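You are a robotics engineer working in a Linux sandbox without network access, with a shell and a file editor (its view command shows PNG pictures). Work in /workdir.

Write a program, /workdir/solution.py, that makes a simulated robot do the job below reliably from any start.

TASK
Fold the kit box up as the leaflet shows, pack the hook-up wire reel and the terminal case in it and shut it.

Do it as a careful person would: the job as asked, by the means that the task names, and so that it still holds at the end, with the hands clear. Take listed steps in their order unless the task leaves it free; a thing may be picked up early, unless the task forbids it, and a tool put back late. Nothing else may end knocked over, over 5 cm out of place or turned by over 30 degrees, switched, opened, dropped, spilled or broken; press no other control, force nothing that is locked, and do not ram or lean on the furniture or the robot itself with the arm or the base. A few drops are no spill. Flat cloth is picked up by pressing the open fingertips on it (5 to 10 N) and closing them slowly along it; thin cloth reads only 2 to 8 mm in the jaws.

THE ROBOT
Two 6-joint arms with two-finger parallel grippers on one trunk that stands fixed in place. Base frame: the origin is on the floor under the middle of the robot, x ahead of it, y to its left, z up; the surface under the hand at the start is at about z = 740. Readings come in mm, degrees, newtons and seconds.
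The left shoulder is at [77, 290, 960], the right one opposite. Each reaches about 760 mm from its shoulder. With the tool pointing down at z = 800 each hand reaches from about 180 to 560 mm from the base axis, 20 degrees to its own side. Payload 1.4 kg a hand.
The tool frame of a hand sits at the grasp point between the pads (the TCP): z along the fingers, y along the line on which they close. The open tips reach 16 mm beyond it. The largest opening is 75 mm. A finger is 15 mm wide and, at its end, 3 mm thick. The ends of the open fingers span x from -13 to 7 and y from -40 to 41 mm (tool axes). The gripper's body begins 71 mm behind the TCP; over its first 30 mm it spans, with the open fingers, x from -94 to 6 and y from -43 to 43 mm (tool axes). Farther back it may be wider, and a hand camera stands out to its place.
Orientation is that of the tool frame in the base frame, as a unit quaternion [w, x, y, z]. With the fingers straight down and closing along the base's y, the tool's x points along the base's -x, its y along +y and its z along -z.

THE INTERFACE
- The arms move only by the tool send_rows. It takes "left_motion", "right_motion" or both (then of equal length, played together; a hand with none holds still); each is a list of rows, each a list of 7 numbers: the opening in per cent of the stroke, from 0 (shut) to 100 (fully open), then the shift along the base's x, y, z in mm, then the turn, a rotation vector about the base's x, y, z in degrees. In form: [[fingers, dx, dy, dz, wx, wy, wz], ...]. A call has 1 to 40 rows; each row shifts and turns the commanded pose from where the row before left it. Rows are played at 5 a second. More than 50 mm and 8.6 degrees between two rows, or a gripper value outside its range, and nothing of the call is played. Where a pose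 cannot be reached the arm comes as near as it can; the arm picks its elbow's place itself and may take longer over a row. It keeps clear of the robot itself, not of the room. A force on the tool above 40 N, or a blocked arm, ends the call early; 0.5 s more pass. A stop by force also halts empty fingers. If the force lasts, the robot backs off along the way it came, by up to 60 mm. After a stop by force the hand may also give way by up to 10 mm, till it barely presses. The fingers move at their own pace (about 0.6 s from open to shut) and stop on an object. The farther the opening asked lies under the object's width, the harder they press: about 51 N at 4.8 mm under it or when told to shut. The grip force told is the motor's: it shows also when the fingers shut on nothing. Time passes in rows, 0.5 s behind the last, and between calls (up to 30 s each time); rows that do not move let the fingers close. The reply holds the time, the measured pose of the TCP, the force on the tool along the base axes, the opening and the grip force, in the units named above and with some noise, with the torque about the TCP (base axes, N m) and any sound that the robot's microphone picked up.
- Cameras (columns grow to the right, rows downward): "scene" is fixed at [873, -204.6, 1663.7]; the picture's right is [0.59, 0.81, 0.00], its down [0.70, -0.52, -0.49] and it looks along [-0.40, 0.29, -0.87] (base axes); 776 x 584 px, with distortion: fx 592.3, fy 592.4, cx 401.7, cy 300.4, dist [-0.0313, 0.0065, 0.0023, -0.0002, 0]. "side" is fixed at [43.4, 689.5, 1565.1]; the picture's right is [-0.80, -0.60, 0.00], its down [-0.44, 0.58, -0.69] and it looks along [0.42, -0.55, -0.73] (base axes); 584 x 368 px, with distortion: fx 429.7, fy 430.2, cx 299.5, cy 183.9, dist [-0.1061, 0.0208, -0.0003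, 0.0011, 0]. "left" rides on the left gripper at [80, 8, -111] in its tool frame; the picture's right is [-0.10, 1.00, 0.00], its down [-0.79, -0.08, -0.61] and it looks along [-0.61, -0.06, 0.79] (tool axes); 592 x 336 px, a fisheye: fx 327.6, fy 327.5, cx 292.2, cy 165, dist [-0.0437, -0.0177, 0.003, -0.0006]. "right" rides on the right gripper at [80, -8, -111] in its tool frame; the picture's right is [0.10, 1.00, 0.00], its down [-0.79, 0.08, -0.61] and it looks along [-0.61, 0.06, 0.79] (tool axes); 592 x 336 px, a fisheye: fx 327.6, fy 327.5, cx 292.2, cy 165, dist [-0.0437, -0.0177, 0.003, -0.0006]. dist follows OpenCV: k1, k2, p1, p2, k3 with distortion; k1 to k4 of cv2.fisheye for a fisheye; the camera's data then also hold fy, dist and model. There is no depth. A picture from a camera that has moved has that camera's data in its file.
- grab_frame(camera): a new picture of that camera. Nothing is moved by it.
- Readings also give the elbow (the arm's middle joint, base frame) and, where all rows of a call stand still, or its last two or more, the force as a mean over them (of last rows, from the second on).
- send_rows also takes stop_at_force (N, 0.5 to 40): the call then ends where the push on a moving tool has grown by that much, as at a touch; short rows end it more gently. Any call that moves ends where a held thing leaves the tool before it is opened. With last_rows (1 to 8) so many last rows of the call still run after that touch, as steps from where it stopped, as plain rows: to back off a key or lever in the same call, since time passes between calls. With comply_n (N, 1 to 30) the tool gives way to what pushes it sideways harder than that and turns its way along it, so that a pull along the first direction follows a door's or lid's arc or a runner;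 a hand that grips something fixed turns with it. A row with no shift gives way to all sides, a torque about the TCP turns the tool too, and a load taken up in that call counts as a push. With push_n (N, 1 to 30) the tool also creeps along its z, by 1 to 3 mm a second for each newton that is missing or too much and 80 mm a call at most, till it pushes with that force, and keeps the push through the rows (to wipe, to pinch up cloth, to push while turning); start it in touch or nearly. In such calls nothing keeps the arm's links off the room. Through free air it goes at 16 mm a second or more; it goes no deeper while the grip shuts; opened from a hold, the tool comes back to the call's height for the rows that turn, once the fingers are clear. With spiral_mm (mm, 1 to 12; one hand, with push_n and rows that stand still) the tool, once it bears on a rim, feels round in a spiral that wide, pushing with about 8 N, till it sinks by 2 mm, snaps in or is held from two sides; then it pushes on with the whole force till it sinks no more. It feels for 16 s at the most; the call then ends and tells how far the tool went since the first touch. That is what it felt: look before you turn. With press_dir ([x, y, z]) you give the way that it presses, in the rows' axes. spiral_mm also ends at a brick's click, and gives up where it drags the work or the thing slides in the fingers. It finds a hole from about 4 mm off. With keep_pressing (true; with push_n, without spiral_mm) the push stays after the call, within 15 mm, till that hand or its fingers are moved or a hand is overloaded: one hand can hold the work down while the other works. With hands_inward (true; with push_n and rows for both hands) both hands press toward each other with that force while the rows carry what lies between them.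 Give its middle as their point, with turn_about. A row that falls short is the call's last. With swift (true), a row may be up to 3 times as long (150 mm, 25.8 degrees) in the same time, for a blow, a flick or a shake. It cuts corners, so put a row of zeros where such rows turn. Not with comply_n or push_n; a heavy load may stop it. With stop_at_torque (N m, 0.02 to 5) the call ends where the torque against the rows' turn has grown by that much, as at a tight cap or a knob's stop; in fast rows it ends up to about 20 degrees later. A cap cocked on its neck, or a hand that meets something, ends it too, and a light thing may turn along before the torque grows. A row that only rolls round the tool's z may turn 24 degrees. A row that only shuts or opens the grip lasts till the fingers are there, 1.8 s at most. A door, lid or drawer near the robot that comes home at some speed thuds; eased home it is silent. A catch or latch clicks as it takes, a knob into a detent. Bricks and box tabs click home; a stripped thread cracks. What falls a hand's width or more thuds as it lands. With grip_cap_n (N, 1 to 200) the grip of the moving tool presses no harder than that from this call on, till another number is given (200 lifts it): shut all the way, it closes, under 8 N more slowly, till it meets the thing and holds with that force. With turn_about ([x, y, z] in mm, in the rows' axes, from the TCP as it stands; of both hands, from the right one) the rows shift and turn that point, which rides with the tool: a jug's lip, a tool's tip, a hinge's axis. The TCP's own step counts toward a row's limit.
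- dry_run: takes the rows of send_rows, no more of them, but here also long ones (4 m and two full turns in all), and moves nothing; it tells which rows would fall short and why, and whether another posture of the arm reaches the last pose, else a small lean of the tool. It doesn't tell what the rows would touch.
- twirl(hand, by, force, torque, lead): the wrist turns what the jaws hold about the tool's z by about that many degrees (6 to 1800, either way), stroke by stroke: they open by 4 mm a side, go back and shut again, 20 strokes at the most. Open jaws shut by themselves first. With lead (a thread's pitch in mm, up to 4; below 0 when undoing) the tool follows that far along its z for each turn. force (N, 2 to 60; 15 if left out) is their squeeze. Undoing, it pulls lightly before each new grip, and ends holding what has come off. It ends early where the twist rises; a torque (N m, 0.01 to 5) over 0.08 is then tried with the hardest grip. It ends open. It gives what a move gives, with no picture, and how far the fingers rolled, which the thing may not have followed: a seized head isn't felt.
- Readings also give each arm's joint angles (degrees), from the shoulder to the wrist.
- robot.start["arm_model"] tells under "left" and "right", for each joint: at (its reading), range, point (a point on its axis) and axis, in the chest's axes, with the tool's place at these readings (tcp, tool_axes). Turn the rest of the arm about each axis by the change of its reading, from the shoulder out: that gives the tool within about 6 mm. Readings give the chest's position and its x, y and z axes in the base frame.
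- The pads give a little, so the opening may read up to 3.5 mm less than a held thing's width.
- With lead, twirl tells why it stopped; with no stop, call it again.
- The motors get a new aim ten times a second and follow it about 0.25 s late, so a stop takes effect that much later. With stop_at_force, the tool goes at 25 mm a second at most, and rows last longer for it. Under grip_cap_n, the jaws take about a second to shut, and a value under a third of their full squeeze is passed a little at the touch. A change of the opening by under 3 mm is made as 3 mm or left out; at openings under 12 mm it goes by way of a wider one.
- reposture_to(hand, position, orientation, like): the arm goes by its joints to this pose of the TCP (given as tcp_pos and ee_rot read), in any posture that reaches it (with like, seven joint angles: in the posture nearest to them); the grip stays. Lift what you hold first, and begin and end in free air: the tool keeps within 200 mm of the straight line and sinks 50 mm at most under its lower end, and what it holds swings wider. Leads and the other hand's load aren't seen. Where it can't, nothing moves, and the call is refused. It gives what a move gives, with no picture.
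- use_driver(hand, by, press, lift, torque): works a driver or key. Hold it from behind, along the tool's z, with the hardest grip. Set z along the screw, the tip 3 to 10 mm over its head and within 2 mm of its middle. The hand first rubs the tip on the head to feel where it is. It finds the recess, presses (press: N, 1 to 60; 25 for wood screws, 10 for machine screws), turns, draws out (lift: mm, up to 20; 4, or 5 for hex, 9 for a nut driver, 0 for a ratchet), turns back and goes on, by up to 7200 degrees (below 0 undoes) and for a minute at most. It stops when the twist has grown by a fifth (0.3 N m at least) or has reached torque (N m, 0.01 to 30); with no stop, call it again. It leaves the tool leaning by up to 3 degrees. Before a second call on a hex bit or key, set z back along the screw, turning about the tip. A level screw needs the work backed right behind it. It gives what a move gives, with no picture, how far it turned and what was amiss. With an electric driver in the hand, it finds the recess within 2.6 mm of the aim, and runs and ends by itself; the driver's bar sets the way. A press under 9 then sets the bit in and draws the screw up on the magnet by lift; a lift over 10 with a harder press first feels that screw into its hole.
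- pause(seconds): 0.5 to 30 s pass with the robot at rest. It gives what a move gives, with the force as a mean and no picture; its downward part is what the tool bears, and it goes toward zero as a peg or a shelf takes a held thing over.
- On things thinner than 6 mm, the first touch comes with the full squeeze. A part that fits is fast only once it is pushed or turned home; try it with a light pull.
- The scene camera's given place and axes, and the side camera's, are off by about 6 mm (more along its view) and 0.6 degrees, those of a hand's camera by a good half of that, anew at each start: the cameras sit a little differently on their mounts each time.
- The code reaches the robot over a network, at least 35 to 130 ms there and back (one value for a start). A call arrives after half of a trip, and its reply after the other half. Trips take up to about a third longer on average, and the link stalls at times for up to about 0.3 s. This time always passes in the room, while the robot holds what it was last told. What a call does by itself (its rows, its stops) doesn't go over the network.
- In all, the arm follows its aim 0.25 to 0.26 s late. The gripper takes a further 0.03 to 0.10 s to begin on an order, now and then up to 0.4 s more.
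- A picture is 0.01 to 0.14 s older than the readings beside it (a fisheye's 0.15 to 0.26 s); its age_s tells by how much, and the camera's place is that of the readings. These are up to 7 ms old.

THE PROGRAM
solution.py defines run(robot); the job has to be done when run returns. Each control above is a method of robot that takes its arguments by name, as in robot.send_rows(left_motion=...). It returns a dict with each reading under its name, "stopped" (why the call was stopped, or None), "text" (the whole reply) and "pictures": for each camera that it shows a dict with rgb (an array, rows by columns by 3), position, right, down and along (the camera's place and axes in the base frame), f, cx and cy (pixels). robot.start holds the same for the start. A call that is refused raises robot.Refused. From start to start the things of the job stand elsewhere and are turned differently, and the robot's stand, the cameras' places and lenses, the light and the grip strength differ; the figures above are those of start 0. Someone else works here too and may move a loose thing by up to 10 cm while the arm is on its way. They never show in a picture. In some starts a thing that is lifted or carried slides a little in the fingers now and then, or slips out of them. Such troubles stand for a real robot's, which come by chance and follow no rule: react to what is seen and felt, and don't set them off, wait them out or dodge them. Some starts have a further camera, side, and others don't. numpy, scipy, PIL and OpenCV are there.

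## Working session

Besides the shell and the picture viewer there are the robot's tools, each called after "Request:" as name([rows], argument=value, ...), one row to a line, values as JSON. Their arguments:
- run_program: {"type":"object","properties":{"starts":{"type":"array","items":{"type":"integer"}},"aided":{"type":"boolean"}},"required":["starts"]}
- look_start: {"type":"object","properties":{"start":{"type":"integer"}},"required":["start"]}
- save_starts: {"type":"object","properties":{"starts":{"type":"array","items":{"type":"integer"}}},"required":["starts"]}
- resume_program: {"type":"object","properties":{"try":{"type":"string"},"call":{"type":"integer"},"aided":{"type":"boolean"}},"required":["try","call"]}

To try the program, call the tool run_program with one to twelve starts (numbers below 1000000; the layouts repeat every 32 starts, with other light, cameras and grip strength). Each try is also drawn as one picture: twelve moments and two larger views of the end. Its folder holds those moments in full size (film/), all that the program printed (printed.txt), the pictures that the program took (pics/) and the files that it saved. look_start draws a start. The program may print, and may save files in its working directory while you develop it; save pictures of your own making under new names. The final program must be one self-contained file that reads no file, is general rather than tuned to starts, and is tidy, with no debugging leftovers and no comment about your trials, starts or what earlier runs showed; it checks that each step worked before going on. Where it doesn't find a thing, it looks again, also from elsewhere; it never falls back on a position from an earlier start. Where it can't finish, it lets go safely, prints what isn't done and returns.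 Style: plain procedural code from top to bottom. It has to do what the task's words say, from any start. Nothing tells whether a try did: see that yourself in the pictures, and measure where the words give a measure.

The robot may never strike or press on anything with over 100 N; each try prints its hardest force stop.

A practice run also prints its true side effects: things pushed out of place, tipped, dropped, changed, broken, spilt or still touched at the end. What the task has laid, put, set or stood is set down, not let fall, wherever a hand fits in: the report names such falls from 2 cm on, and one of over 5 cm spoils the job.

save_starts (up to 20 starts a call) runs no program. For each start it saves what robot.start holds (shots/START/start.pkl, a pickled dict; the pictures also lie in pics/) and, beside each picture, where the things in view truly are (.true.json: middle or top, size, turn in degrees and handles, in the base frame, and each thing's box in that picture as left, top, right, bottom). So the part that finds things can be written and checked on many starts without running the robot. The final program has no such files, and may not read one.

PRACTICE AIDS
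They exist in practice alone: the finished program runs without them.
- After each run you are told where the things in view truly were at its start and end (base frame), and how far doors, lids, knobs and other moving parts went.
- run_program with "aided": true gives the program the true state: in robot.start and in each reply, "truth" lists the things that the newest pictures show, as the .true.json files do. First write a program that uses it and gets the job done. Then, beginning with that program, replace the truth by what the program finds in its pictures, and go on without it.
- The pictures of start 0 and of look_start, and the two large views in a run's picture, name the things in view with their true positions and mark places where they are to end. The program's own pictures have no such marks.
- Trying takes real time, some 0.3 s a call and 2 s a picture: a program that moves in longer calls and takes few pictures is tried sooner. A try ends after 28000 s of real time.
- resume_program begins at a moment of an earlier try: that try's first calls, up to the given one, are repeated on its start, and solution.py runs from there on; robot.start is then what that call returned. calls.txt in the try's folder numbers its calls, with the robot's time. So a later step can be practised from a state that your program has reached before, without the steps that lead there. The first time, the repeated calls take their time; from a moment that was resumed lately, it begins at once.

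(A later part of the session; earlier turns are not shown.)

Request:
run_program(starts=[1000,1001,1002,1003,1004,1005,1006,1007,1008,1009,1010,1011])

```text
start 1000: the program ran to its end; ended at 815 s after 395 calls; force stops 0; side effects: none; picture: runs/076_start1000/film.png
truly, at the start (base frame, mm): kit box middle [358.0, -81.0, 741.0], turned -85.0 degrees; hook-up wire reel middle [370.0, -334.0, 749.0], turned -76.0 degrees; kit box inside top [360.0, -81.0, 743.0], turned -85.0 degrees; terminal case middle [393.0, 171.0, 749.0], turned -74.0 degrees; kit box right front ear middle [276.0, -194.0, 741.0], turned to -0.0 degrees (shut 90.0, open 0.0); kit box right side middle [368.0, -186.0, 741.0], turned to -0.0 degrees (shut 90.0, open 0.0); kit box left side middle [349.0, 24.0, 741.0], turned to -0.0 degrees (shut 90.0, open 0.0); kit box left front ear middle [257.0, 16.0, 741.0], turned to -0.0 degrees (shut 90.0, open 0.0); kit box left back ear middle [439.0, 32.0, 741.0], turned to 0.0 degrees (shut 90.0, open 0.0); kit box right back ear middle [458.0, -178.0, 741.0], turned to 0.0 degrees (shut 90.0, open 0.0); kit box front wall middle [268.0, -89.0, 741.0], turned to -0.0 degrees (shut 90.0, open 0.0); kit box wall top middle [241.0, -92.0, 741.0], turned to -0.0 degrees (shut 90.0, open 0.0); kit box inner wall middle [214.0, -94.0, 741.0], turned to -0.0 degrees (shut 90.0, open 0.0); kit box back wall middle [449.0, -73.0, 741.0], turned to -0.0 degrees (shut 90.0, open 0.0); kit box left lid wing middle [528.0, 29.0, 741.0], turned to 0.0 degrees (shut 90.0, open 0.0); kit box right lid wing middle [545.0, -160.0, 741.0], turned to 0.0 degrees (shut 90.0, open 0.0)
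truly, at the end (base frame, mm): kit box middle [405.0, -10.0, 741.0], turned -94.0 degrees; hook-up wire reel middle [404.0, -48.0, 752.0], turned -37.0 degrees; kit box inside top [406.0, -10.0, 743.0], turned -94.0 degrees; terminal case middle [406.0, 24.0, 752.0], turned -94.0 degrees; kit box right side middle [400.0, -92.0, 766.0], turned to 89.7 degrees (shut 90.0, open 0.0); kit box right lid wing middle [405.0, -86.0, 768.0], turned to 95.5 degrees (shut 90.0, open 0.0); kit box right front ear middle [338.0, -59.0, 766.0], turned to 89.6 degrees (shut 90.0, open 0.0); kit box left front ear middle [344.0, 46.0, 766.0], turned to 89.6 degrees (shut 90.0, open 0.0); kit box left side middle [410.0, 71.0, 766.0], turned to 89.9 degrees (shut 90.0, open 0.0); kit box left lid wing middle [414.0, 65.0, 768.0], turned to 94.8 degrees (shut 90.0, open 0.0); kit box wall top middle [341.0, -6.0, 790.0], turned to 87.7 degrees (shut 90.0, open 0.0); kit box right back ear middle [465.0, -69.0, 766.0], turned to 89.4 degrees (shut 90.0, open 0.0); kit box front wall middle [338.0, -6.0, 766.0], turned to 89.4 degrees (shut 90.0, open 0.0); kit box inner wall middle [345.0, -7.0, 766.0], turned to 91.4 degrees (shut 90.0, open 0.0); kit box lid flap middle [349.0, -7.0, 763.0], turned to 84.5 degrees (shut 90.0, open 0.0); kit box lid middle [411.0, -11.0, 786.0], turned to 95.2 degrees (shut 90.0, open 0.0)
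truly, parts that move: kit box right front ear turns from 90 (shut) to 0 (open) degrees: -0 at the start, -12.9 to 152.2 on the way, 89.6 at the end; kit box right side turns from 90 (shut) to 0 (open) degrees: -0 at the start, -0 to 140.8 on the way, 89.7 at the end; kit box left side turns from 90 (shut) to 0 (open) degrees: -0 at the start, -0 to 143 on the way, 89.9 at the end; kit box left front ear turns from 90 (shut) to 0 (open) degrees: -0 at the start, -18.8 to 151.7 on the way, 89.6 at the end; kit box left back ear turns from 90 (shut) to 0 (open) degrees: 0 at the start, -18.7 to 150.2 on the way, 89.4 at the end; kit box right back ear turns from 90 (shut) to 0 (open) degrees: 0 at the start, -12.9 to 149.1 on the way, 89.4 at the end; kit box front wall turns from 90 (shut) to 0 (open) degrees: -0 at the start, -0 to 91.5 on the way, 89.4 at the end; kit box wall top turns from 90 (shut) to 0 (open) degrees: -0 at the start, -0 to 92.9 on the way, 87.7 at the end
The box is folded, packed and shut.

start 1001: the program ran to its end; ended at 97 s after 56 calls; force stops 0; side effects: none; picture: runs/076_start1001/film.png
truly, at the start (base frame, mm): kit box middle [466.0, 84.0, 741.0], turned -109.0 degrees; hook-up wire reel middle [392.0, -109.0, 749.0], turned -95.0 degrees; kit box inside top [468.0, 83.0, 743.0], turned -109.0 degrees; terminal case middle [397.0, 383.0, 749.0], turned -88.0 degrees; orange workshop t-shirt middle [659.0, -388.0, 776.0], its own corners (two of the hem, then the upper outer ends) [[664.0, -308.0, 742.0], [682.0, -384.0, 741.0], [561.0, -405.0, 741.0], [732.0, -328.0, 743.0]], the middle of its top edge [607.0, -479.0, 742.0], 17% lying open; yellow patch lead middle [370.0, 808.0, 742.0]; kit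 box left front ear middle [414.0, 214.0, 741.0], turned to -0.0 degrees (shut 90.0, open 0.0)
truly, at the end (base frame, mm): kit box middle [466.0, 84.0, 741.0], turned -109.0 degrees; hook-up wire reel middle [392.0, -109.0, 749.0], turned -95.0 degrees; kit box inside top [468.0, 83.0, 743.0], turned -109.0 degrees; terminal case middle [397.0, 383.0, 749.0], turned -88.0 degrees; kit box left front ear middle [414.0, 214.0, 741.0], turned to -0.0 degrees (shut 90.0, open 0.0); kit box inner wall middle [329.0, 132.0, 741.0], turned to 0.0 degrees (shut 90.0, open 0.0); kit box wall top middle [355.0, 123.0, 741.0], turned to -0.0 degrees (shut 90.0, open 0.0); kit box front wall middle [380.0, 114.0, 741.0], turned to -0.0 degrees (shut 90.0, open 0.0); kit box left side middle [501.0, 183.0, 741.0], turned to -0.0 degrees (shut 90.0, open 0.0); kit box right front ear middle [344.0, 15.0, 741.0], turned to -0.0 degrees (shut 90.0, open 0.0); kit box right side middle [431.0, -16.0, 741.0], turned to -0.0 degrees (shut 90.0, open 0.0); kit box left back ear middle [586.0, 153.0, 741.0], turned to 0.0 degrees (shut 90.0, open 0.0); kit box right back ear middle [516.0, -46.0, 741.0], turned to 0.0 degrees (shut 90.0, open 0.0); kit box back wall middle [552.0, 53.0, 741.0], turned to -0.0 degrees (shut 90.0, open 0.0); orange workshop t-shirt middle [659.0, -388.0, 776.0], its own corners (two of the hem, then the upper outer ends) [[664.0, -308.0, 742.0], [682.0, -384.0, 741.0], [561.0, -405.0, 741.0], [732.0, -328.0, 743.0]], the middle of its top edge [607.0, -479.0, 742.0], 17% lying open
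truly, parts that move: kit box left front ear turns from 90 (shut) to 0 (open) degrees: -0 at the start, -0 to -0 on the way, -0 at the end; kit box inner wall turns from 90 (shut) to 0 (open) degrees: 0 at the start, 0 to 0 on the way, 0 at the end; kit box wall top turns from 90 (shut) to 0 (open) degrees: -0 at the start, -0 to -0 on the way, -0 at the end; kit box front wall turns from 90 (shut) to 0 (open) degrees: -0 at the start, -0 to -0 on the way, -0 at the end; kit box left side turns from 90 (shut) to 0 (open) degrees: -0 at the start, -0 to -0 on the way, -0 at the end; kit box right front ear turns from 90 (shut) to 0 (open) degrees: -0 at the start, -0 to -0 on the way, -0 at the end; kit box right side turns from 90 (shut) to 0 (open) degrees: -0 at the start, -0 to -0 on the way, -0 at the end; kit box left back ear turns from 90 (shut) to 0 (open) degrees: 0 at the start, 0 to 0 on the way, 0 at the end
Setback in trying to find the reel and the case: the right hand can't reach [ 400. -130.  980.].
Setback in trying to find the reel and the case: the right hand can't reach [ 400. -130.  980.].
Stopped: a step went wrong too often. Not done: find the reel and the case; set the reel aside; set the case aside; slide the blank into reach; fold up the left side; fold up the right side; fold in the right back ear; fold in the left back ear; fold in the right front ear; fold in the left front ear; start the front wall's fold; roll the front wall over the ears and lock it; raise the back wall and the lid; fold in the lid's left wing; fold in the lid's right wing; fold in the lid's flap; pack the reel; pack the case; shut the lid; take the hands clear.

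start 1002: the program ran to its end; ended at 880 s after 408 calls; force stops 0; side effects: none; picture: runs/076_start1002/film.png
truly, at the start (base frame, mm): kit box middle [432.0, 89.0, 741.0], turned -55.0 degrees; hook-up wire reel middle [287.0, -124.0, 749.0], turned -93.0 degrees; kit box inside top [433.0, 90.0, 743.0], turned -55.0 degrees; terminal case middle [299.0, 383.0, 749.0], turned -73.0 degrees; kit box inner wall middle [313.0, 6.0, 741.0], turned to 0.0 degrees (shut 90.0, open 0.0); kit box wall top middle [335.0, 21.0, 741.0], turned to -0.0 degrees (shut 90.0, open 0.0); kit box front wall middle [358.0, 37.0, 741.0], turned to -0.0 degrees (shut 90.0, open 0.0); kit box left side middle [371.0, 176.0, 741.0], turned to -0.0 degrees (shut 90.0, open 0.0); kit box left front ear middle [296.0, 123.0, 741.0], turned to -0.0 degrees (shut 90.0, open 0.0); kit box right front ear middle [417.0, -50.0, 741.0], turned to -0.0 degrees (shut 90.0, open 0.0); kit box left back ear middle [445.0, 228.0, 741.0], turned to 0.0 degrees (shut 90.0, open 0.0); kit box right side middle [493.0, 3.0, 741.0], turned to -0.0 degrees (shut 90.0, open 0.0); kit box left lid wing middle [524.0, 270.0, 741.0], turned to 0.0 degrees (shut 90.0, open 0.0); kit box back wall middle [506.0, 142.0, 741.0], turned to -0.0 degrees (shut 90.0, open 0.0); kit box lid middle [576.0, 191.0, 741.0], turned to -0.0 degrees (shut 90.0, open 0.0); kit box right back ear middle [566.0, 55.0, 741.0], turned to 0.0 degrees (shut 90.0, open 0.0)
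truly, at the end (base frame, mm): kit box middle [406.0, 1.0, 741.0], turned -95.0 degrees; hook-up wire reel middle [402.0, -35.0, 752.0], turned -99.0 degrees; kit box inside top [407.0, 1.0, 743.0], turned -95.0 degrees; terminal case middle [405.0, 36.0, 752.0], turned -95.0 degrees; kit box right side middle [399.0, -80.0, 766.0], turned to 89.6 degrees (shut 90.0, open 0.0); kit box left front ear middle [347.0, 58.0, 766.0], turned to 89.6 degrees (shut 90.0, open 0.0); kit box right lid wing middle [404.0, -74.0, 770.0], turned to 95.6 degrees (shut 90.0, open 0.0); kit box left side middle [412.0, 82.0, 766.0], turned to 89.6 degrees (shut 90.0, open 0.0); kit box right front ear middle [338.0, -46.0, 766.0], turned to 89.6 degrees (shut 90.0, open 0.0); kit box left lid wing middle [416.0, 75.0, 770.0], turned to 96.7 degrees (shut 90.0, open 0.0); orange workshop t-shirt middle [559.0, -388.0, 776.0], its own corners (two of the hem, then the upper outer ends) [[564.0, -308.0, 742.0], [582.0, -384.0, 741.0], [461.0, -405.0, 741.0], [632.0, -328.0, 743.0]], the middle of its top edge [507.0, -479.0, 742.0], 17% lying open; kit box wall top middle [342.0, 6.0, 790.0], turned to 88.4 degrees (shut 90.0, open 0.0); kit box right back ear middle [464.0, -59.0, 766.0], turned to 89.4 degrees (shut 90.0, open 0.0); kit box front wall middle [339.0, 6.0, 766.0], turned to 89.4 degrees (shut 90.0, open 0.0); kit box inner wall middle [346.0, 6.0, 766.0], turned to 90.8 degrees (shut 90.0, open 0.0); kit box lid flap middle [351.0, 6.0, 766.0], turned to 85.5 degrees (shut 90.0, open 0.0)
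truly, parts that move: kit box inner wall turns from 90 (shut) to 0 (open) degrees: 0 at the start, 0 to 108.3 on the way, 90.8 at the end; kit box wall top turns from 90 (shut) to 0 (open) degrees: -0 at the start, -0 to 97.7 on the way, 88.4 at the end; kit box front wall turns from 90 (shut) to 0 (open) degrees: -0 at the start, -0 to 91.6 on the way, 89.4 at the end; kit box left side turns from 90 (shut) to 0 (open) degrees: -0 at the start, -0 to 141.7 on the way, 89.6 at the end; kit box left front ear turns from 90 (shut) to 0 (open) degrees: -0 at the start, -15 to 150.3 on the way, 89.6 at the end; kit box right front ear turns from 90 (shut) to 0 (open) degrees: -0 at the start, -17.2 to 151.5 on the way, 89.6 at the end; kit box left back ear turns from 90 (shut) to 0 (open) degrees: 0 at the start, -15 to 150.3 on the way, 89.4 at the end; kit box right side turns from 90 (shut) to 0 (open) degrees: -0 at the start, -0 to 142.3 on the way, 89.6 at the end
Setback in trying to pack the case: stopped in row 7 (left hand): the held thing left the tool; the commanded pose is now the measured one.
The box is folded, packed and shut.

start 1003: the program ran to its end; ended at 814 s after 368 calls; force stops 0; side effects: none; picture: runs/076_start1003/film.png
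truly, at the start (base frame, mm): kit box middle [335.0, -8.0, 741.0], turned -116.0 degrees; hook-up wire reel middle [314.0, -240.0, 749.0], turned -81.0 degrees; kit box inside top [337.0, -9.0, 743.0], turned -116.0 degrees; terminal case middle [296.0, 277.0, 749.0], turned -117.0 degrees; kit box right back ear middle [371.0, -142.0, 741.0], turned to 0.0 degrees (shut 90.0, open 0.0); kit box right side middle [289.0, -104.0, 741.0], turned to -0.0 degrees (shut 90.0, open 0.0); kit box right lid wing middle [456.0, -171.0, 741.0], turned to 0.0 degrees (shut 90.0, open 0.0); kit box left front ear middle [297.0, 127.0, 741.0], turned to -0.0 degrees (shut 90.0, open 0.0); kit box back wall middle [417.0, -48.0, 741.0], turned to -0.0 degrees (shut 90.0, open 0.0); kit box left side middle [381.0, 87.0, 741.0], turned to -0.0 degrees (shut 90.0, open 0.0); kit box lid middle [494.0, -85.0, 741.0], turned to -0.0 degrees (shut 90.0, open 0.0); kit box front wall middle [253.0, 31.0, 741.0], turned to -0.0 degrees (shut 90.0, open 0.0); kit box wall top middle [229.0, 43.0, 741.0], turned to -0.0 degrees (shut 90.0, open 0.0); kit box right front ear middle [206.0, -63.0, 741.0], turned to -0.0 degrees (shut 90.0, open 0.0); kit box inner wall middle [204.0, 54.0, 741.0], turned to 0.0 degrees (shut 90.0, open 0.0); kit box left back ear middle [462.0, 48.0, 741.0], turned to 0.0 degrees (shut 90.0, open 0.0)
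truly, at the end (base frame, mm): kit box middle [394.0, -9.0, 741.0], turned -94.0 degrees; kit box inside top [395.0, -9.0, 743.0], turned -94.0 degrees; terminal case middle [399.0, 28.0, 752.0], turned 86.0 degrees; kit box right side middle [388.0, -90.0, 766.0], turned to 89.8 degrees (shut 90.0, open 0.0); kit box right lid wing middle [394.0, -85.0, 768.0], turned to 95.5 degrees (shut 90.0, open 0.0); kit box left side middle [399.0, 72.0, 766.0], turned to 89.7 degrees (shut 90.0, open 0.0); kit box left front ear middle [334.0, 47.0, 766.0], turned to 89.6 degrees (shut 90.0, open 0.0); kit box left lid wing middle [404.0, 67.0, 768.0], turned to 92.7 degrees (shut 90.0, open 0.0); kit box wall top middle [330.0, -5.0, 790.0], turned to 88.6 degrees (shut 90.0, open 0.0); kit box right back ear middle [453.0, -68.0, 766.0], turned to 89.6 degrees (shut 90.0, open 0.0); kit box front wall middle [327.0, -5.0, 766.0], turned to 89.4 degrees (shut 90.0, open 0.0); kit box inner wall middle [334.0, -5.0, 766.0], turned to 90.5 degrees (shut 90.0, open 0.0); kit box lid flap middle [339.0, -5.0, 763.0], turned to 84.2 degrees (shut 90.0, open 0.0); kit box lid middle [401.0, -10.0, 786.0], turned to 95.4 degrees (shut 90.0, open 0.0); kit box left back ear middle [461.0, 41.0, 766.0], turned to 89.4 degrees (shut 90.0, open 0.0); orange workshop t-shirt middle [559.0, -489.0, 776.0], its own corners (two of the hem, then the upper outer ends) [[563.0, -408.0, 742.0], [582.0, -484.0, 741.0], [461.0, -505.0, 741.0], [632.0, -428.0, 743.0]], the middle of its top edge [507.0, -579.0, 742.0], 17% lying open
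truly, parts that move: kit box right back ear turns from 90 (shut) to 0 (open) degrees: 0 at the start, -21.3 to 151.8 on the way, 89.6 at the end; kit box right side turns from 90 (shut) to 0 (open) degrees: -0 at the start, -0 to 143.8 on the way, 89.8 at the end; kit box right lid wing turns from 90 (shut) to 0 (open) degrees: 0 at the start, -4.2 to 163.5 on the way, 95.5 at the end; kit box left front ear turns from 90 (shut) to 0 (open) degrees: -0 at the start, -13.7 to 152.4 on the way, 89.6 at the end; kit box back wall turns from 90 (shut) to 0 (open) degrees: -0 at the start, -0.7 to 90.5 on the way, 87.6 at the end; kit box left side turns from 90 (shut) to 0 (open) degrees: -0 at the start, -0 to 141.1 on the way, 89.7 at the end; kit box lid turns from 90 (shut) to 0 (open) degrees: -0 at the start, -0.1 to 95.4 on the way, 95.4 at the end; kit box front wall turns from 90 (shut) to 0 (open) degrees: -0 at the start, -0 to 91.1 on the way, 89.4 at the end
The box is folded, packed and shut.

start 1004: the program ran to its end; ended at 834 s after 421 calls; force stops 0; side effects: none; picture: runs/076_start1004/film.png
truly, at the start (base frame, mm): kit box middle [443.0, -77.0, 741.0], turned -79.0 degrees; hook-up wire reel middle [390.0, -268.0, 749.0], turned -87.0 degrees; kit box inside top [445.0, -76.0, 743.0], turned -79.0 degrees; terminal case middle [394.0, 233.0, 749.0], turned -106.0 degrees; kit box right front ear middle [372.0, -198.0, 741.0], turned to -0.0 degrees (shut 90.0, open 0.0); kit box wall top middle [327.0, -99.0, 741.0], turned to -0.0 degrees (shut 90.0, open 0.0); kit box inner wall middle [301.0, -104.0, 741.0], turned to 0.0 degrees (shut 90.0, open 0.0); kit box front wall middle [354.0, -94.0, 741.0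], turned to -0.0 degrees (shut 90.0, open 0.0); kit box right side middle [463.0, -181.0, 741.0], turned to -0.0 degrees (shut 90.0, open 0.0); kit box left front ear middle [333.0, 10.0, 741.0], turned to -0.0 degrees (shut 90.0, open 0.0); kit box right back ear middle [552.0, -164.0, 741.0], turned to 0.0 degrees (shut 90.0, open 0.0); kit box left side middle [424.0, 27.0, 741.0], turned to -0.0 degrees (shut 90.0, open 0.0); kit box back wall middle [533.0, -60.0, 741.0], turned to -0.0 degrees (shut 90.0, open 0.0); kit box left back ear middle [512.0, 44.0, 741.0], turned to 0.0 degrees (shut 90.0, open 0.0); kit box right lid wing middle [637.0, -137.0, 741.0], turned to 0.0 degrees (shut 90.0, open 0.0); kit box lid middle [617.0, -44.0, 741.0], turned to -0.0 degrees (shut 90.0, open 0.0)
truly, at the end (base frame, mm): kit box middle [403.0, -7.0, 741.0], turned -95.0 degrees; hook-up wire reel middle [402.0, -42.0, 752.0], turned -64.0 degrees; kit box inside top [404.0, -7.0, 743.0], turned -95.0 degrees; terminal case middle [410.0, 27.0, 752.0], turned -96.0 degrees; kit box right side middle [395.0, -88.0, 766.0], turned to 89.8 degrees (shut 90.0, open 0.0); kit box right lid wing middle [401.0, -82.0, 768.0], turned to 95.6 degrees (shut 90.0, open 0.0); kit box right front ear middle [335.0, -53.0, 766.0], turned to 89.6 degrees (shut 90.0, open 0.0); kit box left front ear middle [344.0, 51.0, 765.0], turned to 89.6 degrees (shut 90.0, open 0.0); kit box left side middle [410.0, 74.0, 766.0], turned to 90.4 degrees (shut 90.0, open 0.0); kit box left lid wing middle [415.0, 69.0, 768.0], turned to 91.5 degrees (shut 90.0, open 0.0); kit box wall top middle [339.0, -1.0, 790.0], turned to 88.9 degrees (shut 90.0, open 0.0); kit box right back ear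 middle [461.0, -67.0, 766.0], turned to 89.5 degrees (shut 90.0, open 0.0); kit box front wall middle [336.0, -1.0, 766.0], turned to 89.4 degrees (shut 90.0, open 0.0); kit box inner wall middle [343.0, -1.0, 766.0], turned to 90.3 degrees (shut 90.0, open 0.0); kit box lid flap middle [348.0, -2.0, 763.0], turned to 84.2 degrees (shut 90.0, open 0.0); kit box lid middle [410.0, -7.0, 786.0], turned to 95.4 degrees (shut 90.0, open 0.0)
truly, parts that move: kit box right front ear turns from 90 (shut) to 0 (open) degrees: -0 at the start, -18.6 to 149.1 on the way, 89.6 at the end; kit box wall top turns from 90 (shut) to 0 (open) degrees: -0 at the start, -0 to 97.7 on the way, 88.9 at the end; kit box inner wall turns from 90 (shut) to 0 (open) degrees: 0 at the start, 0 to 107.9 on the way, 90.3 at the end; kit box front wall turns from 90 (shut) to 0 (open) degrees: -0 at the start, -0 to 91.6 on the way, 89.4 at the end; kit box right side turns from 90 (shut) to 0 (open) degrees: -0 at the start, -0 to 142.8 on the way, 89.8 at the end; kit box left front ear turns from 90 (shut) to 0 (open) degrees: -0 at the start, -15.2 to 150.3 on the way, 89.6 at the end; kit box right back ear turns from 90 (shut) to 0 (open) degrees: 0 at the start, -18.6 to 150.6 on the way, 89.5 at the end; kit box left side turns from 90 (shut) to 0 (open) degrees: -0 at the start, -0 to 141.8 on the way, 90.4 at the end
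Setback in trying to pack the reel: stopped in row 6 (right hand): the held thing left the tool; the commanded pose is now the measured one.
The box is folded, packed and shut.

start 1005: the program ran to its end; ended at 836 s after 399 calls; force stops 0; side effects: none; picture: runs/076_start1005/film.png
truly, at the start (base frame, mm): kit box middle [452.0, -3.0, 741.0], turned -64.0 degrees; hook-up wire reel middle [389.0, -223.0, 749.0], turned -105.0 degrees; kit box inside top [454.0, -2.0, 743.0], turned -64.0 degrees; terminal case middle [405.0, 258.0, 749.0], turned -104.0 degrees; kit box right front ear middle [416.0, -138.0, 741.0], turned to -0.0 degrees (shut 90.0, open 0.0); kit box left side middle [405.0, 92.0, 741.0], turned to -0.0 degrees (shut 90.0, open 0.0); kit box inner wall middle [322.0, -67.0, 741.0], turned to 0.0 degrees (shut 90.0, open 0.0); kit box wall top middle [346.0, -55.0, 741.0], turned to -0.0 degrees (shut 90.0, open 0.0); kit box front wall middle [371.0, -43.0, 741.0], turned to -0.0 degrees (shut 90.0, open 0.0); kit box left front ear middle [323.0, 51.0, 741.0], turned to -0.0 degrees (shut 90.0, open 0.0); kit box left back ear middle [486.0, 132.0, 741.0], turned to 0.0 degrees (shut 90.0, open 0.0); kit box right side middle [499.0, -97.0, 741.0], turned to -0.0 degrees (shut 90.0, open 0.0); kit box left lid wing middle [571.0, 162.0, 741.0], turned to 0.0 degrees (shut 90.0, open 0.0); kit box back wall middle [534.0, 37.0, 741.0], turned to -0.0 degrees (shut 90.0, open 0.0); kit box right back ear middle [580.0, -57.0, 741.0], turned to 0.0 degrees (shut 90.0, open 0.0); kit box lid middle [610.0, 75.0, 741.0], turned to -0.0 degrees (shut 90.0, open 0.0)
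truly, at the end (base frame, mm): kit box middle [412.0, -20.0, 741.0], turned -94.0 degrees; hook-up wire reel middle [411.0, -55.0, 752.0], turned -86.0 degrees; kit box inside top [414.0, -20.0, 743.0], turned -94.0 degrees; terminal case middle [415.0, 16.0, 752.0], turned -95.0 degrees; kit box right side middle [406.0, -102.0, 766.0], turned to 89.6 degrees (shut 90.0, open 0.0); kit box right lid wing middle [412.0, -96.0, 770.0], turned to 96.1 degrees (shut 90.0, open 0.0); kit box right front ear middle [345.0, -68.0, 766.0], turned to 89.6 degrees (shut 90.0, open 0.0); kit box left side middle [418.0, 61.0, 766.0], turned to 89.6 degrees (shut 90.0, open 0.0); kit box left front ear middle [353.0, 36.0, 766.0], turned to 89.6 degrees (shut 90.0, open 0.0); kit box left lid wing middle [422.0, 55.0, 770.0], turned to 95.0 degrees (shut 90.0, open 0.0); kit box wall top middle [349.0, -16.0, 790.0], turned to 88.6 degrees (shut 90.0, open 0.0); kit box right back ear middle [472.0, -79.0, 766.0], turned to 89.4 degrees (shut 90.0, open 0.0); kit box front wall middle [345.0, -16.0, 766.0], turned to 89.4 degrees (shut 90.0, open 0.0); kit box inner wall middle [353.0, -16.0, 766.0], turned to 90.6 degrees (shut 90.0, open 0.0); kit box lid flap middle [357.0, -16.0, 767.0], turned to 85.9 degrees (shut 90.0, open 0.0); kit box lid middle [419.0, -21.0, 788.0], turned to 93.8 degrees (shut 90.0, open 0.0)
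truly, parts that move: kit box right front ear turns from 90 (shut) to 0 (open) degrees: -0 at the start, -16 to 152.1 on the way, 89.6 at the end; kit box left side turns from 90 (shut) to 0 (open) degrees: -0 at the start, -0 to 141.1 on the way, 89.6 at the end; kit box inner wall turns from 90 (shut) to 0 (open) degrees: 0 at the start, 0 to 108 on the way, 90.6 at the end; kit box wall top turns from 90 (shut) to 0 (open) degrees: -0 at the start, -0 to 98 on the way, 88.6 at the end; kit box front wall turns from 90 (shut) to 0 (open) degrees: -0 at the start, -0 to 91.8 on the way, 89.4 at the end; kit box left front ear turns from 90 (shut) to 0 (open) degrees: -0 at the start, -13.6 to 148.4 on the way, 89.6 at the end; kit box left back ear turns from 90 (shut) to 0 (open) degrees: 0 at the start, -13.5 to 149.6 on the way, 89.4 at the end; kit box right side turns from 90 (shut) to 0 (open) degrees: -0 at the start, -0 to 142 on the way, 89.6 at the end
The box is folded, packed and shut.

start 1006: the program ran to its end; ended at 821 s after 396 calls; force stops 0; side effects: none; picture: runs/076_start1006/film.png
truly, at the start (base frame, mm): kit box middle [489.0, 126.0, 741.0], turned -70.0 degrees; hook-up wire reel middle [389.0, -149.0, 749.0], turned -74.0 degrees; kit box inside top [490.0, 126.0, 743.0], turned -70.0 degrees; terminal case middle [351.0, 279.0, 749.0], turned -111.0 degrees; kit box left front ear middle [366.0, 194.0, 741.0], turned to -0.0 degrees (shut 90.0, open 0.0); kit box left side middle [453.0, 225.0, 741.0], turned to -0.0 degrees (shut 90.0, open 0.0); kit box left back ear middle [538.0, 255.0, 741.0], turned to 0.0 degrees (shut 90.0, open 0.0); kit box front wall middle [403.0, 95.0, 741.0], turned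 to -0.0 degrees (shut 90.0, open 0.0); kit box wall top middle [377.0, 86.0, 741.0], turned to -0.0 degrees (shut 90.0, open 0.0); kit box inner wall middle [352.0, 77.0, 741.0], turned to 0.0 degrees (shut 90.0, open 0.0); kit box back wall middle [574.0, 156.0, 741.0], turned to -0.0 degrees (shut 90.0, open 0.0); kit box left lid wing middle [626.0, 275.0, 741.0], turned to 0.0 degrees (shut 90.0, open 0.0); kit box right front ear middle [437.0, -5.0, 741.0], turned to -0.0 degrees (shut 90.0, open 0.0); kit box right side middle [524.0, 26.0, 741.0], turned to -0.0 degrees (shut 90.0, open 0.0); kit box lid middle [655.0, 185.0, 741.0], turned to -0.0 degrees (shut 90.0, open 0.0); orange workshop t-shirt middle [609.0, -439.0, 776.0], its own corners (two of the hem, then the upper outer ends) [[613.0, -358.0, 742.0], [632.0, -434.0, 741.0], [511.0, -455.0, 741.0], [682.0, -378.0, 743.0]], the middle of its top edge [557.0, -529.0, 742.0], 17% lying open
truly, at the end (base frame, mm): kit box middle [411.0, -21.0, 741.0], turned -93.0 degrees; hook-up wire reel middle [411.0, -59.0, 752.0], turned -68.0 degrees; kit box inside top [413.0, -21.0, 743.0], turned -93.0 degrees; terminal case middle [414.0, 10.0, 752.0], turned 87.0 degrees; kit box right side middle [407.0, -103.0, 766.0], turned to 89.5 degrees (shut 90.0, open 0.0); kit box right lid wing middle [412.0, -97.0, 771.0], turned to 95.1 degrees (shut 90.0, open 0.0); kit box right front ear middle [345.0, -70.0, 766.0], turned to 89.6 degrees (shut 90.0, open 0.0); kit box left side middle [416.0, 60.0, 766.0], turned to 89.5 degrees (shut 90.0, open 0.0); kit box left front ear middle [351.0, 35.0, 766.0], turned to 89.6 degrees (shut 90.0, open 0.0); kit box wall top middle [348.0, -18.0, 790.0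], turned to 88.1 degrees (shut 90.0, open 0.0); kit box left lid wing middle [420.0, 54.0, 771.0], turned to 93.9 degrees (shut 90.0, open 0.0); kit box right back ear middle [472.0, -79.0, 766.0], turned to 89.4 degrees (shut 90.0, open 0.0); kit box front wall middle [345.0, -18.0, 766.0], turned to 89.4 degrees (shut 90.0, open 0.0); kit box lid flap middle [356.0, -18.0, 768.0], turned to 86.2 degrees (shut 90.0, open 0.0); kit box inner wall middle [352.0, -18.0, 766.0], turned to 91.1 degrees (shut 90.0, open 0.0); kit box lid middle [418.0, -22.0, 788.0], turned to 93.5 degrees (shut 90.0, open 0.0)
truly, parts that move: kit box left front ear turns from 90 (shut) to 0 (open) degrees: -0 at the start, -18.4 to 149.3 on the way, 89.6 at the end; kit box left side turns from 90 (shut) to 0 (open) degrees: -0 at the start, -0 to 142.8 on the way, 89.5 at the end; kit box left back ear turns from 90 (shut) to 0 (open) degrees: 0 at the start, -18.4 to 149 on the way, 89.4 at the end; kit box front wall turns from 90 (shut) to 0 (open) degrees: -0 at the start, -0 to 91.6 on the way, 89.4 at the end; kit box wall top turns from 90 (shut) to 0 (open) degrees: -0 at the start, -0 to 97.8 on the way, 88.1 at the end; kit box inner wall turns from 90 (shut) to 0 (open) degrees: 0 at the start, 0 to 108.2 on the way, 91.1 at the end; kit box back wall turns from 90 (shut) to 0 (open) degrees: -0 at the start, -0.8 to 90.5 on the way, 87.4 at the end; kit box left lid wing turns from 90 (shut) to 0 (open) degrees: 0 at the start, -1.3 to 162.5 on the way, 93.9 at the end
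The box is folded, packed and shut.

start 1007: the program ran to its end; ended at 801 s after 389 calls; force stops 0; side effects: none; picture: runs/076_start1007/film.png
truly, at the start (base frame, mm): kit box middle [420.0, -47.0, 741.0], turned -106.0 degrees; hook-up wire reel middle [369.0, -232.0, 749.0], turned -72.0 degrees; kit box inside top [422.0, -47.0, 743.0], turned -106.0 degrees; terminal case middle [379.0, 193.0, 749.0], turned -117.0 degrees; kit box right side middle [390.0, -148.0, 741.0], turned to -0.0 degrees (shut 90.0, open 0.0); kit box right front ear middle [302.0, -122.0, 741.0], turned to -0.0 degrees (shut 90.0, open 0.0); kit box right back ear middle [477.0, -174.0, 741.0], turned to 0.0 degrees (shut 90.0, open 0.0); kit box front wall middle [333.0, -21.0, 741.0], turned to -0.0 degrees (shut 90.0, open 0.0); kit box wall top middle [307.0, -14.0, 741.0], turned to -0.0 degrees (shut 90.0, open 0.0); kit box inner wall middle [281.0, -6.0, 741.0], turned to 0.0 degrees (shut 90.0, open 0.0); kit box back wall middle [507.0, -73.0, 741.0], turned to -0.0 degrees (shut 90.0, open 0.0); kit box right lid wing middle [565.0, -188.0, 741.0], turned to 0.0 degrees (shut 90.0, open 0.0); yellow patch lead middle [320.0, 658.0, 742.0]; yellow plug middle [427.0, 634.0, 746.0], turned -90.0 degrees; kit box lid middle [589.0, -97.0, 741.0], turned to -0.0 degrees (shut 90.0, open 0.0); kit box left side middle [450.0, 54.0, 741.0], turned to -0.0 degrees (shut 90.0, open 0.0)
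truly, at the end (base frame, mm): kit box middle [407.0, -9.0, 741.0], turned -93.0 degrees; hook-up wire reel middle [407.0, -44.0, 752.0], turned -51.0 degrees; kit box inside top [408.0, -9.0, 743.0], turned -93.0 degrees; terminal case middle [409.0, 24.0, 752.0], turned -93.0 degrees; kit box right side middle [402.0, -91.0, 766.0], turned to 89.7 degrees (shut 90.0, open 0.0); kit box right lid wing middle [407.0, -84.0, 770.0], turned to 96.9 degrees (shut 90.0, open 0.0); kit box right front ear middle [340.0, -58.0, 766.0], turned to 89.6 degrees (shut 90.0, open 0.0); kit box left front ear middle [347.0, 47.0, 766.0], turned to 89.6 degrees (shut 90.0, open 0.0); kit box left side middle [412.0, 72.0, 766.0], turned to 89.6 degrees (shut 90.0, open 0.0); kit box left lid wing middle [416.0, 66.0, 770.0], turned to 95.9 degrees (shut 90.0, open 0.0); kit box wall top middle [343.0, -5.0, 790.0], turned to 88.4 degrees (shut 90.0, open 0.0); kit box right back ear middle [467.0, -67.0, 766.0], turned to 89.4 degrees (shut 90.0, open 0.0); kit box front wall middle [340.0, -5.0, 766.0], turned to 89.4 degrees (shut 90.0, open 0.0); kit box inner wall middle [347.0, -5.0, 766.0], turned to 90.8 degrees (shut 90.0, open 0.0); kit box lid flap middle [352.0, -6.0, 767.0], turned to 85.6 degrees (shut 90.0, open 0.0); kit box lid middle [414.0, -9.0, 788.0], turned to 94.1 degrees (shut 90.0, open 0.0)
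truly, parts that move: kit box right side turns from 90 (shut) to 0 (open) degrees: -0 at the start, -0 to 141.3 on the way, 89.7 at the end; kit box right front ear turns from 90 (shut) to 0 (open) degrees: -0 at the start, -14.1 to 148.7 on the way, 89.6 at the end; kit box right back ear turns from 90 (shut) to 0 (open) degrees: 0 at the start, -14 to 149.6 on the way, 89.4 at the end; kit box front wall turns from 90 (shut) to 0 (open) degrees: -0 at the start, -0 to 91.7 on the way, 89.4 at the end; kit box wall top turns from 90 (shut) to 0 (open) degrees: -0 at the start, -0 to 97.4 on the way, 88.4 at the end; kit box inner wall turns from 90 (shut) to 0 (open) degrees: 0 at the start, 0 to 107.5 on the way, 90.8 at the end; kit box back wall turns from 90 (shut) to 0 (open) degrees: -0 at the start, -0.9 to 90.5 on the way, 87.5 at the end; kit box right lid wing turns from 90 (shut) to 0 (open) degrees: 0 at the start, -2.9 to 162.9 on the way, 96.9 at the end
The box is folded, packed and shut.

start 1008: the program ran to its end; ended at 811 s after 390 calls; force stops 0; side effects: none; picture: runs/076_start1008/film.png
truly, at the start (base frame, mm): kit box middle [353.0, 162.0, 741.0], turned -99.0 degrees; hook-up wire reel middle [313.0, -76.0, 749.0], turned -58.0 degrees; kit box inside top [355.0, 162.0, 743.0], turned -99.0 degrees; terminal case middle [328.0, 367.0, 749.0], turned -81.0 degrees; kit box right front ear middle [246.0, 72.0, 741.0], turned to -0.0 degrees (shut 90.0, open 0.0); kit box right side middle [337.0, 58.0, 741.0], turned to -0.0 degrees (shut 90.0, open 0.0); kit box right back ear middle [426.0, 44.0, 741.0], turned to 0.0 degrees (shut 90.0, open 0.0); kit box left front ear middle [278.0, 280.0, 741.0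], turned to -0.0 degrees (shut 90.0, open 0.0); kit box front wall middle [263.0, 176.0, 741.0], turned to -0.0 degrees (shut 90.0, open 0.0); kit box wall top middle [236.0, 180.0, 741.0], turned to -0.0 degrees (shut 90.0, open 0.0); kit box inner wall middle [209.0, 184.0, 741.0], turned to 0.0 degrees (shut 90.0, open 0.0); kit box left side middle [369.0, 267.0, 741.0], turned to -0.0 degrees (shut 90.0, open 0.0); kit box back wall middle [443.0, 148.0, 741.0], turned to -0.0 degrees (shut 90.0, open 0.0); kit box right lid wing middle [516.0, 41.0, 741.0], turned to 0.0 degrees (shut 90.0, open 0.0); kit box left back ear middle [458.0, 253.0, 741.0], turned to 0.0 degrees (shut 90.0, open 0.0); kit box lid middle [527.0, 136.0, 741.0], turned to -0.0 degrees (shut 90.0, open 0.0)
truly, at the end (base frame, mm): kit box middle [409.0, 3.0, 741.0], turned -98.0 degrees; hook-up wire reel middle [404.0, -34.0, 752.0], turned -67.0 degrees; terminal case middle [414.0, 37.0, 752.0], turned -97.0 degrees; kit box right side middle [398.0, -78.0, 766.0], turned to 89.8 degrees (shut 90.0, open 0.0); kit box left front ear middle [353.0, 63.0, 766.0], turned to 89.6 degrees (shut 90.0, open 0.0); kit box right lid wing middle [404.0, -72.0, 769.0], turned to 96.7 degrees (shut 90.0, open 0.0); kit box left side middle [420.0, 83.0, 766.0], turned to 89.7 degrees (shut 90.0, open 0.0); kit box left lid wing middle [424.0, 77.0, 769.0], turned to 92.6 degrees (shut 90.0, open 0.0); kit box right front ear middle [339.0, -41.0, 766.0], turned to 89.6 degrees (shut 90.0, open 0.0); orange workshop t-shirt middle [559.0, -389.0, 776.0], its own corners (two of the hem, then the upper outer ends) [[563.0, -308.0, 742.0], [582.0, -384.0, 741.0], [461.0, -405.0, 741.0], [632.0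, -328.0, 743.0]], the middle of its top edge [507.0, -479.0, 742.0], 17% lying open; kit box wall top middle [346.0, 11.0, 790.0], turned to 88.3 degrees (shut 90.0, open 0.0); kit box front wall middle [343.0, 11.0, 766.0], turned to 89.4 degrees (shut 90.0, open 0.0); kit box inner wall middle [350.0, 10.0, 766.0], turned to 90.8 degrees (shut 90.0, open 0.0); kit box lid flap middle [354.0, 10.0, 764.0], turned to 84.6 degrees (shut 90.0, open 0.0); kit box lid middle [416.0, 2.0, 787.0], turned to 95.1 degrees (shut 90.0, open 0.0); kit box left back ear middle [479.0, 48.0, 766.0], turned to 89.4 degrees (shut 90.0, open 0.0)
truly, parts that move: kit box right front ear turns from 90 (shut) to 0 (open) degrees: -0 at the start, -13.8 to 148.4 on the way, 89.6 at the end; kit box right side turns from 90 (shut) to 0 (open) degrees: -0 at the start, -0 to 141.1 on the way, 89.8 at the end; kit box right back ear turns from 90 (shut) to 0 (open) degrees: 0 at the start, -13.7 to 149.2 on the way, 89.4 at the end; kit box left front ear turns from 90 (shut) to 0 (open) degrees: -0 at the start, -18.6 to 151.6 on the way, 89.6 at the end; kit box front wall turns from 90 (shut) to 0 (open) degrees: -0 at the start, -0 to 91.5 on the way, 89.4 at the end; kit box wall top turns from 90 (shut) to 0 (open) degrees: -0 at the start, -0 to 98.4 on the way, 88.3 at the end; kit box inner wall turns from 90 (shut) to 0 (open) degrees: 0 at the start, 0 to 107.6 on the way, 90.8 at the end; kit box left side turns from 90 (shut) to 0 (open) degrees: -0 at the start, -0 to 142.9 on the way, 89.7 at the end
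The box is folded, packed and shut.

start 1009: the program ran to its end; ended at 829 s after 396 calls; force stops 0; side effects: none; picture: runs/076_start1009/film.png
truly, at the start (base frame, mm): kit box middle [465.0, -31.0, 741.0], turned -110.0 degrees; hook-up wire reel middle [380.0, -242.0, 749.0], turned -120.0 degrees; kit box inside top [466.0, -32.0, 743.0], turned -110.0 degrees; terminal case middle [358.0, 195.0, 749.0], turned -75.0 degrees; kit box inner wall middle [328.0, 19.0, 741.0], turned to 0.0 degrees (shut 90.0, open 0.0); kit box left front ear middle [414.0, 100.0, 741.0], turned to -0.0 degrees (shut 90.0, open 0.0); kit box wall top middle [354.0, 9.0, 741.0], turned to -0.0 degrees (shut 90.0, open 0.0); kit box front wall middle [379.0, 0.0, 741.0], turned to -0.0 degrees (shut 90.0, open 0.0); kit box right front ear middle [342.0, -99.0, 741.0], turned to -0.0 degrees (shut 90.0, open 0.0); kit box right side middle [428.0, -131.0, 741.0], turned to -0.0 degrees (shut 90.0, open 0.0); kit box left side middle [501.0, 68.0, 741.0], turned to -0.0 degrees (shut 90.0, open 0.0); kit box right back ear middle [513.0, -161.0, 741.0], turned to 0.0 degrees (shut 90.0, open 0.0); kit box left back ear middle [586.0, 37.0, 741.0], turned to 0.0 degrees (shut 90.0, open 0.0); kit box back wall middle [550.0, -62.0, 741.0], turned to -0.0 degrees (shut 90.0, open 0.0); kit box right lid wing middle [600.0, -182.0, 741.0], turned to 0.0 degrees (shut 90.0, open 0.0); kit box lid middle [630.0, -92.0, 741.0], turned to -0.0 degrees (shut 90.0, open 0.0)
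truly, at the end (base frame, mm): kit box middle [400.0, -14.0, 741.0], turned -94.0 degrees; hook-up wire reel middle [402.0, -49.0, 752.0], turned -100.0 degrees; kit box inside top [402.0, -14.0, 743.0], turned -94.0 degrees; terminal case middle [404.0, 15.0, 752.0], turned -94.0 degrees; kit box right side middle [395.0, -95.0, 766.0], turned to 89.7 degrees (shut 90.0, open 0.0); kit box right lid wing middle [400.0, -91.0, 769.0], turned to 91.3 degrees (shut 90.0, open 0.0); kit box right front ear middle [333.0, -62.0, 766.0], turned to 89.6 degrees (shut 90.0, open 0.0); kit box left side middle [406.0, 67.0, 766.0], turned to 89.7 degrees (shut 90.0, open 0.0); kit box left front ear middle [341.0, 43.0, 766.0], turned to 89.6 degrees (shut 90.0, open 0.0); kit box left lid wing middle [410.0, 62.0, 769.0], turned to 92.5 degrees (shut 90.0, open 0.0); kit box wall top middle [337.0, -10.0, 790.0], turned to 88.5 degrees (shut 90.0, open 0.0); kit box front wall middle [334.0, -10.0, 766.0], turned to 89.4 degrees (shut 90.0, open 0.0); kit box inner wall middle [341.0, -10.0, 766.0], turned to 90.6 degrees (shut 90.0, open 0.0); kit box lid flap middle [345.0, -10.0, 765.0], turned to 84.8 degrees (shut 90.0, open 0.0); kit box lid middle [407.0, -15.0, 787.0], turned to 94.9 degrees (shut 90.0, open 0.0); kit box leaflet middle [629.0, 378.0, 873.0], turned -88.0 degrees
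truly, parts that move: kit box inner wall turns from 90 (shut) to 0 (open) degrees: 0 at the start, 0 to 107.3 on the way, 90.6 at the end; kit box left front ear turns from 90 (shut) to 0 (open) degrees: -0 at the start, -16.2 to 151.1 on the way, 89.6 at the end; kit box wall top turns from 90 (shut) to 0 (open) degrees: -0 at the start, -0 to 98 on the way, 88.5 at the end; kit box front wall turns from 90 (shut) to 0 (open) degrees: -0 at the start, -0 to 91.6 on the way, 89.4 at the end; kit box right front ear turns from 90 (shut) to 0 (open) degrees: -0 at the start, -15.6 to 151.4 on the way, 89.6 at the end; kit box right side turns from 90 (shut) to 0 (open) degrees: -0 at the start, -0 to 141.8 on the way, 89.7 at the end; kit box left side turns from 90 (shut) to 0 (open) degrees: -0 at the start, -0 to 142 on the way, 89.7 at the end; kit box right back ear turns from 90 (shut) to 0 (open) degrees: 0 at the start, -15.5 to 149.6 on the way, 89.4 at the end
The box is folded, packed and shut.

start 1010: the program ran to its end; ended at 820 s after 390 calls; force stops 0; side effects: none; picture: runs/076_start1010/film.png
truly, at the start (base frame, mm): kit box middle [414.0, -38.0, 741.0], turned -103.0 degrees; hook-up wire reel middle [304.0, -292.0, 749.0], turned -126.0 degrees; kit box inside top [416.0, -38.0, 743.0], turned -103.0 degrees; terminal case middle [326.0, 179.0, 749.0], turned -86.0 degrees; kit box left front ear middle [347.0, 85.0, 741.0], turned to -0.0 degrees (shut 90.0, open 0.0); kit box right side middle [391.0, -141.0, 741.0], turned to -0.0 degrees (shut 90.0, open 0.0); kit box right front ear middle [301.0, -121.0, 741.0], turned to -0.0 degrees (shut 90.0, open 0.0); kit box wall top middle [299.0, -12.0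, 741.0], turned to -0.0 degrees (shut 90.0, open 0.0); kit box front wall middle [325.0, -18.0, 741.0], turned to -0.0 degrees (shut 90.0, open 0.0); kit box inner wall middle [272.0, -6.0, 741.0], turned to 0.0 degrees (shut 90.0, open 0.0); kit box left side middle [437.0, 65.0, 741.0], turned to -0.0 degrees (shut 90.0, open 0.0); kit box right back ear middle [479.0, -161.0, 741.0], turned to 0.0 degrees (shut 90.0, open 0.0); kit box left back ear middle [525.0, 45.0, 741.0], turned to 0.0 degrees (shut 90.0, open 0.0); kit box back wall middle [502.0, -58.0, 741.0], turned to -0.0 degrees (shut 90.0, open 0.0); kit box right lid wing middle [568.0, -170.0, 741.0], turned to 0.0 degrees (shut 90.0, open 0.0); kit box lid middle [586.0, -77.0, 741.0], turned to -0.0 degrees (shut 90.0, open 0.0)
truly, at the end (base frame, mm): kit box middle [391.0, -25.0, 741.0], turned -95.0 degrees; hook-up wire reel middle [386.0, -60.0, 752.0], turned -98.0 degrees; kit box inside top [392.0, -25.0, 743.0], turned -95.0 degrees; terminal case middle [396.0, 10.0, 752.0], turned -95.0 degrees; kit box right side middle [383.0, -106.0, 766.0], turned to 89.7 degrees (shut 90.0, open 0.0); kit box right lid wing middle [389.0, -101.0, 769.0], turned to 95.0 degrees (shut 90.0, open 0.0); kit box right front ear middle [323.0, -71.0, 766.0], turned to 89.6 degrees (shut 90.0, open 0.0); kit box left front ear middle [332.0, 33.0, 766.0], turned to 89.6 degrees (shut 90.0, open 0.0); kit box left side middle [398.0, 56.0, 766.0], turned to 89.8 degrees (shut 90.0, open 0.0); kit box wall top middle [327.0, -19.0, 790.0], turned to 88.2 degrees (shut 90.0, open 0.0); kit box left lid wing middle [403.0, 50.0, 769.0], turned to 93.8 degrees (shut 90.0, open 0.0); kit box right back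 ear middle [449.0, -85.0, 766.0], turned to 89.4 degrees (shut 90.0, open 0.0); kit box front wall middle [324.0, -19.0, 766.0], turned to 89.4 degrees (shut 90.0, open 0.0); kit box inner wall middle [331.0, -19.0, 766.0], turned to 90.9 degrees (shut 90.0, open 0.0); kit box lid flap middle [336.0, -20.0, 765.0], turned to 84.8 degrees (shut 90.0, open 0.0); kit box lid middle [398.0, -26.0, 787.0], turned to 94.9 degrees (shut 90.0, open 0.0)
truly, parts that move: kit box left front ear turns from 90 (shut) to 0 (open) degrees: -0 at the start, -21.1 to 151.8 on the way, 89.6 at the end; kit box right side turns from 90 (shut) to 0 (open) degrees: -0 at the start, -0 to 144 on the way, 89.7 at the end; kit box right front ear turns from 90 (shut) to 0 (open) degrees: -0 at the start, -21.8 to 151.8 on the way, 89.6 at the end; kit box wall top turns from 90 (shut) to 0 (open) degrees: -0 at the start, -0 to 97.9 on the way, 88.2 at the end; kit box front wall turns from 90 (shut) to 0 (open) degrees: -0 at the start, -0 to 90.8 on the way, 89.4 at the end; kit box inner wall turns from 90 (shut) to 0 (open) degrees: 0 at the start, 0 to 108.1 on the way, 90.9 at the end; kit box left side turns from 90 (shut) to 0 (open) degrees: -0 at the start, -0 to 143.8 on the way, 89.8 at the end; kit box right back ear turns from 90 (shut) to 0 (open) degrees: 0 at the start, -21.7 to 149.7 on the way, 89.4 at the end
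The box is folded, packed and shut.

start 1011: the program ran to its end; ended at 857 s after 405 calls; force stops 0; side effects: none; picture: runs/076_start1011/film.png
truly, at the start (base frame, mm): kit box middle [436.0, -34.0, 741.0], turned -81.0 degrees; hook-up wire reel middle [320.0, -275.0, 749.0], turned -62.0 degrees; kit box inside top [437.0, -34.0, 743.0], turned -81.0 degrees; terminal case middle [303.0, 196.0, 749.0], turned -104.0 degrees; kit box right front ear middle [361.0, -153.0, 741.0], turned to -0.0 degrees (shut 90.0, open 0.0); kit box left front ear middle [328.0, 56.0, 741.0], turned to -0.0 degrees (shut 90.0, open 0.0); kit box right side middle [452.0, -139.0, 741.0], turned to -0.0 degrees (shut 90.0, open 0.0); kit box left side middle [420.0, 70.0, 741.0], turned to -0.0 degrees (shut 90.0, open 0.0); kit box front wall middle [346.0, -48.0, 741.0], turned to -0.0 degrees (shut 90.0, open 0.0); kit box wall top middle [319.0, -52.0, 741.0], turned to -0.0 degrees (shut 90.0, open 0.0); kit box inner wall middle [292.0, -56.0, 741.0], turned to 0.0 degrees (shut 90.0, open 0.0); kit box right back ear middle [541.0, -125.0, 741.0], turned to 0.0 degrees (shut 90.0, open 0.0); kit box left back ear middle [509.0, 84.0, 741.0], turned to 0.0 degrees (shut 90.0, open 0.0); kit box back wall middle [526.0, -20.0, 741.0], turned to -0.0 degrees (shut 90.0, open 0.0); kit box right lid wing middle [627.0, -101.0, 741.0], turned to 0.0 degrees (shut 90.0, open 0.0); kit box leaflet middle [571.0, 342.0, 873.0], turned -82.0 degrees
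truly, at the end (base frame, mm): kit box middle [397.0, -23.0, 741.0], turned -96.0 degrees; hook-up wire reel middle [394.0, -58.0, 752.0], turned -38.0 degrees; kit box inside top [398.0, -24.0, 743.0], turned -96.0 degrees; terminal case middle [402.0, 12.0, 752.0], turned -96.0 degrees; kit box right side middle [388.0, -105.0, 766.0], turned to 89.8 degrees (shut 90.0, open 0.0); kit box right lid wing middle [394.0, -99.0, 768.0], turned to 95.8 degrees (shut 90.0, open 0.0); kit box right front ear middle [328.0, -69.0, 766.0], turned to 89.6 degrees (shut 90.0, open 0.0); kit box leaflet middle [571.0, 342.0, 873.0], turned -82.0 degrees; kit box left front ear middle [339.0, 35.0, 765.0], turned to 89.6 degrees (shut 90.0, open 0.0); kit box left side middle [405.0, 58.0, 766.0], turned to 90.1 degrees (shut 90.0, open 0.0); kit box left lid wing middle [410.0, 50.0, 768.0], turned to 97.0 degrees (shut 90.0, open 0.0); kit box wall top middle [334.0, -17.0, 790.0], turned to 88.5 degrees (shut 90.0, open 0.0); kit box right back ear middle [454.0, -84.0, 766.0], turned to 89.5 degrees (shut 90.0, open 0.0); kit box front wall middle [330.0, -16.0, 766.0], turned to 89.4 degrees (shut 90.0, open 0.0); kit box inner wall middle [337.0, -17.0, 766.0], turned to 90.7 degrees (shut 90.0, open 0.0); kit box lid flap middle [342.0, -18.0, 763.0], turned to 84.2 degrees (shut 90.0, open 0.0)
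truly, parts that move: kit box right front ear turns from 90 (shut) to 0 (open) degrees: -0 at the start, -16.8 to 150.6 on the way, 89.6 at the end; kit box left front ear turns from 90 (shut) to 0 (open) degrees: -0 at the start, -15.2 to 150.4 on the way, 89.6 at the end; kit box right side turns from 90 (shut) to 0 (open) degrees: -0 at the start, -0 to 142.2 on the way, 89.8 at the end; kit box left side turns from 90 (shut) to 0 (open) degrees: -0 at the start, -0 to 141.8 on the way, 90.1 at the end; kit box front wall turns from 90 (shut) to 0 (open) degrees: -0 at the start, -0 to 91.5 on the way, 89.4 at the end; kit box wall top turns from 90 (shut) to 0 (open) degrees: -0 at the start, -0 to 96.4 on the way, 88.5 at the end; kit box inner wall turns from 90 (shut) to 0 (open) degrees: 0 at the start, 0 to 106.5 on the way, 90.7 at the end; kit box right back ear turns from 90 (shut) to 0 (open) degrees: 0 at the start, -16.8 to 150.1 on the way, 89.5 at the end
Setback in trying to fold in the right back ear: the right back ear doesn't stay in.
The box is folded, packed and shut.
```

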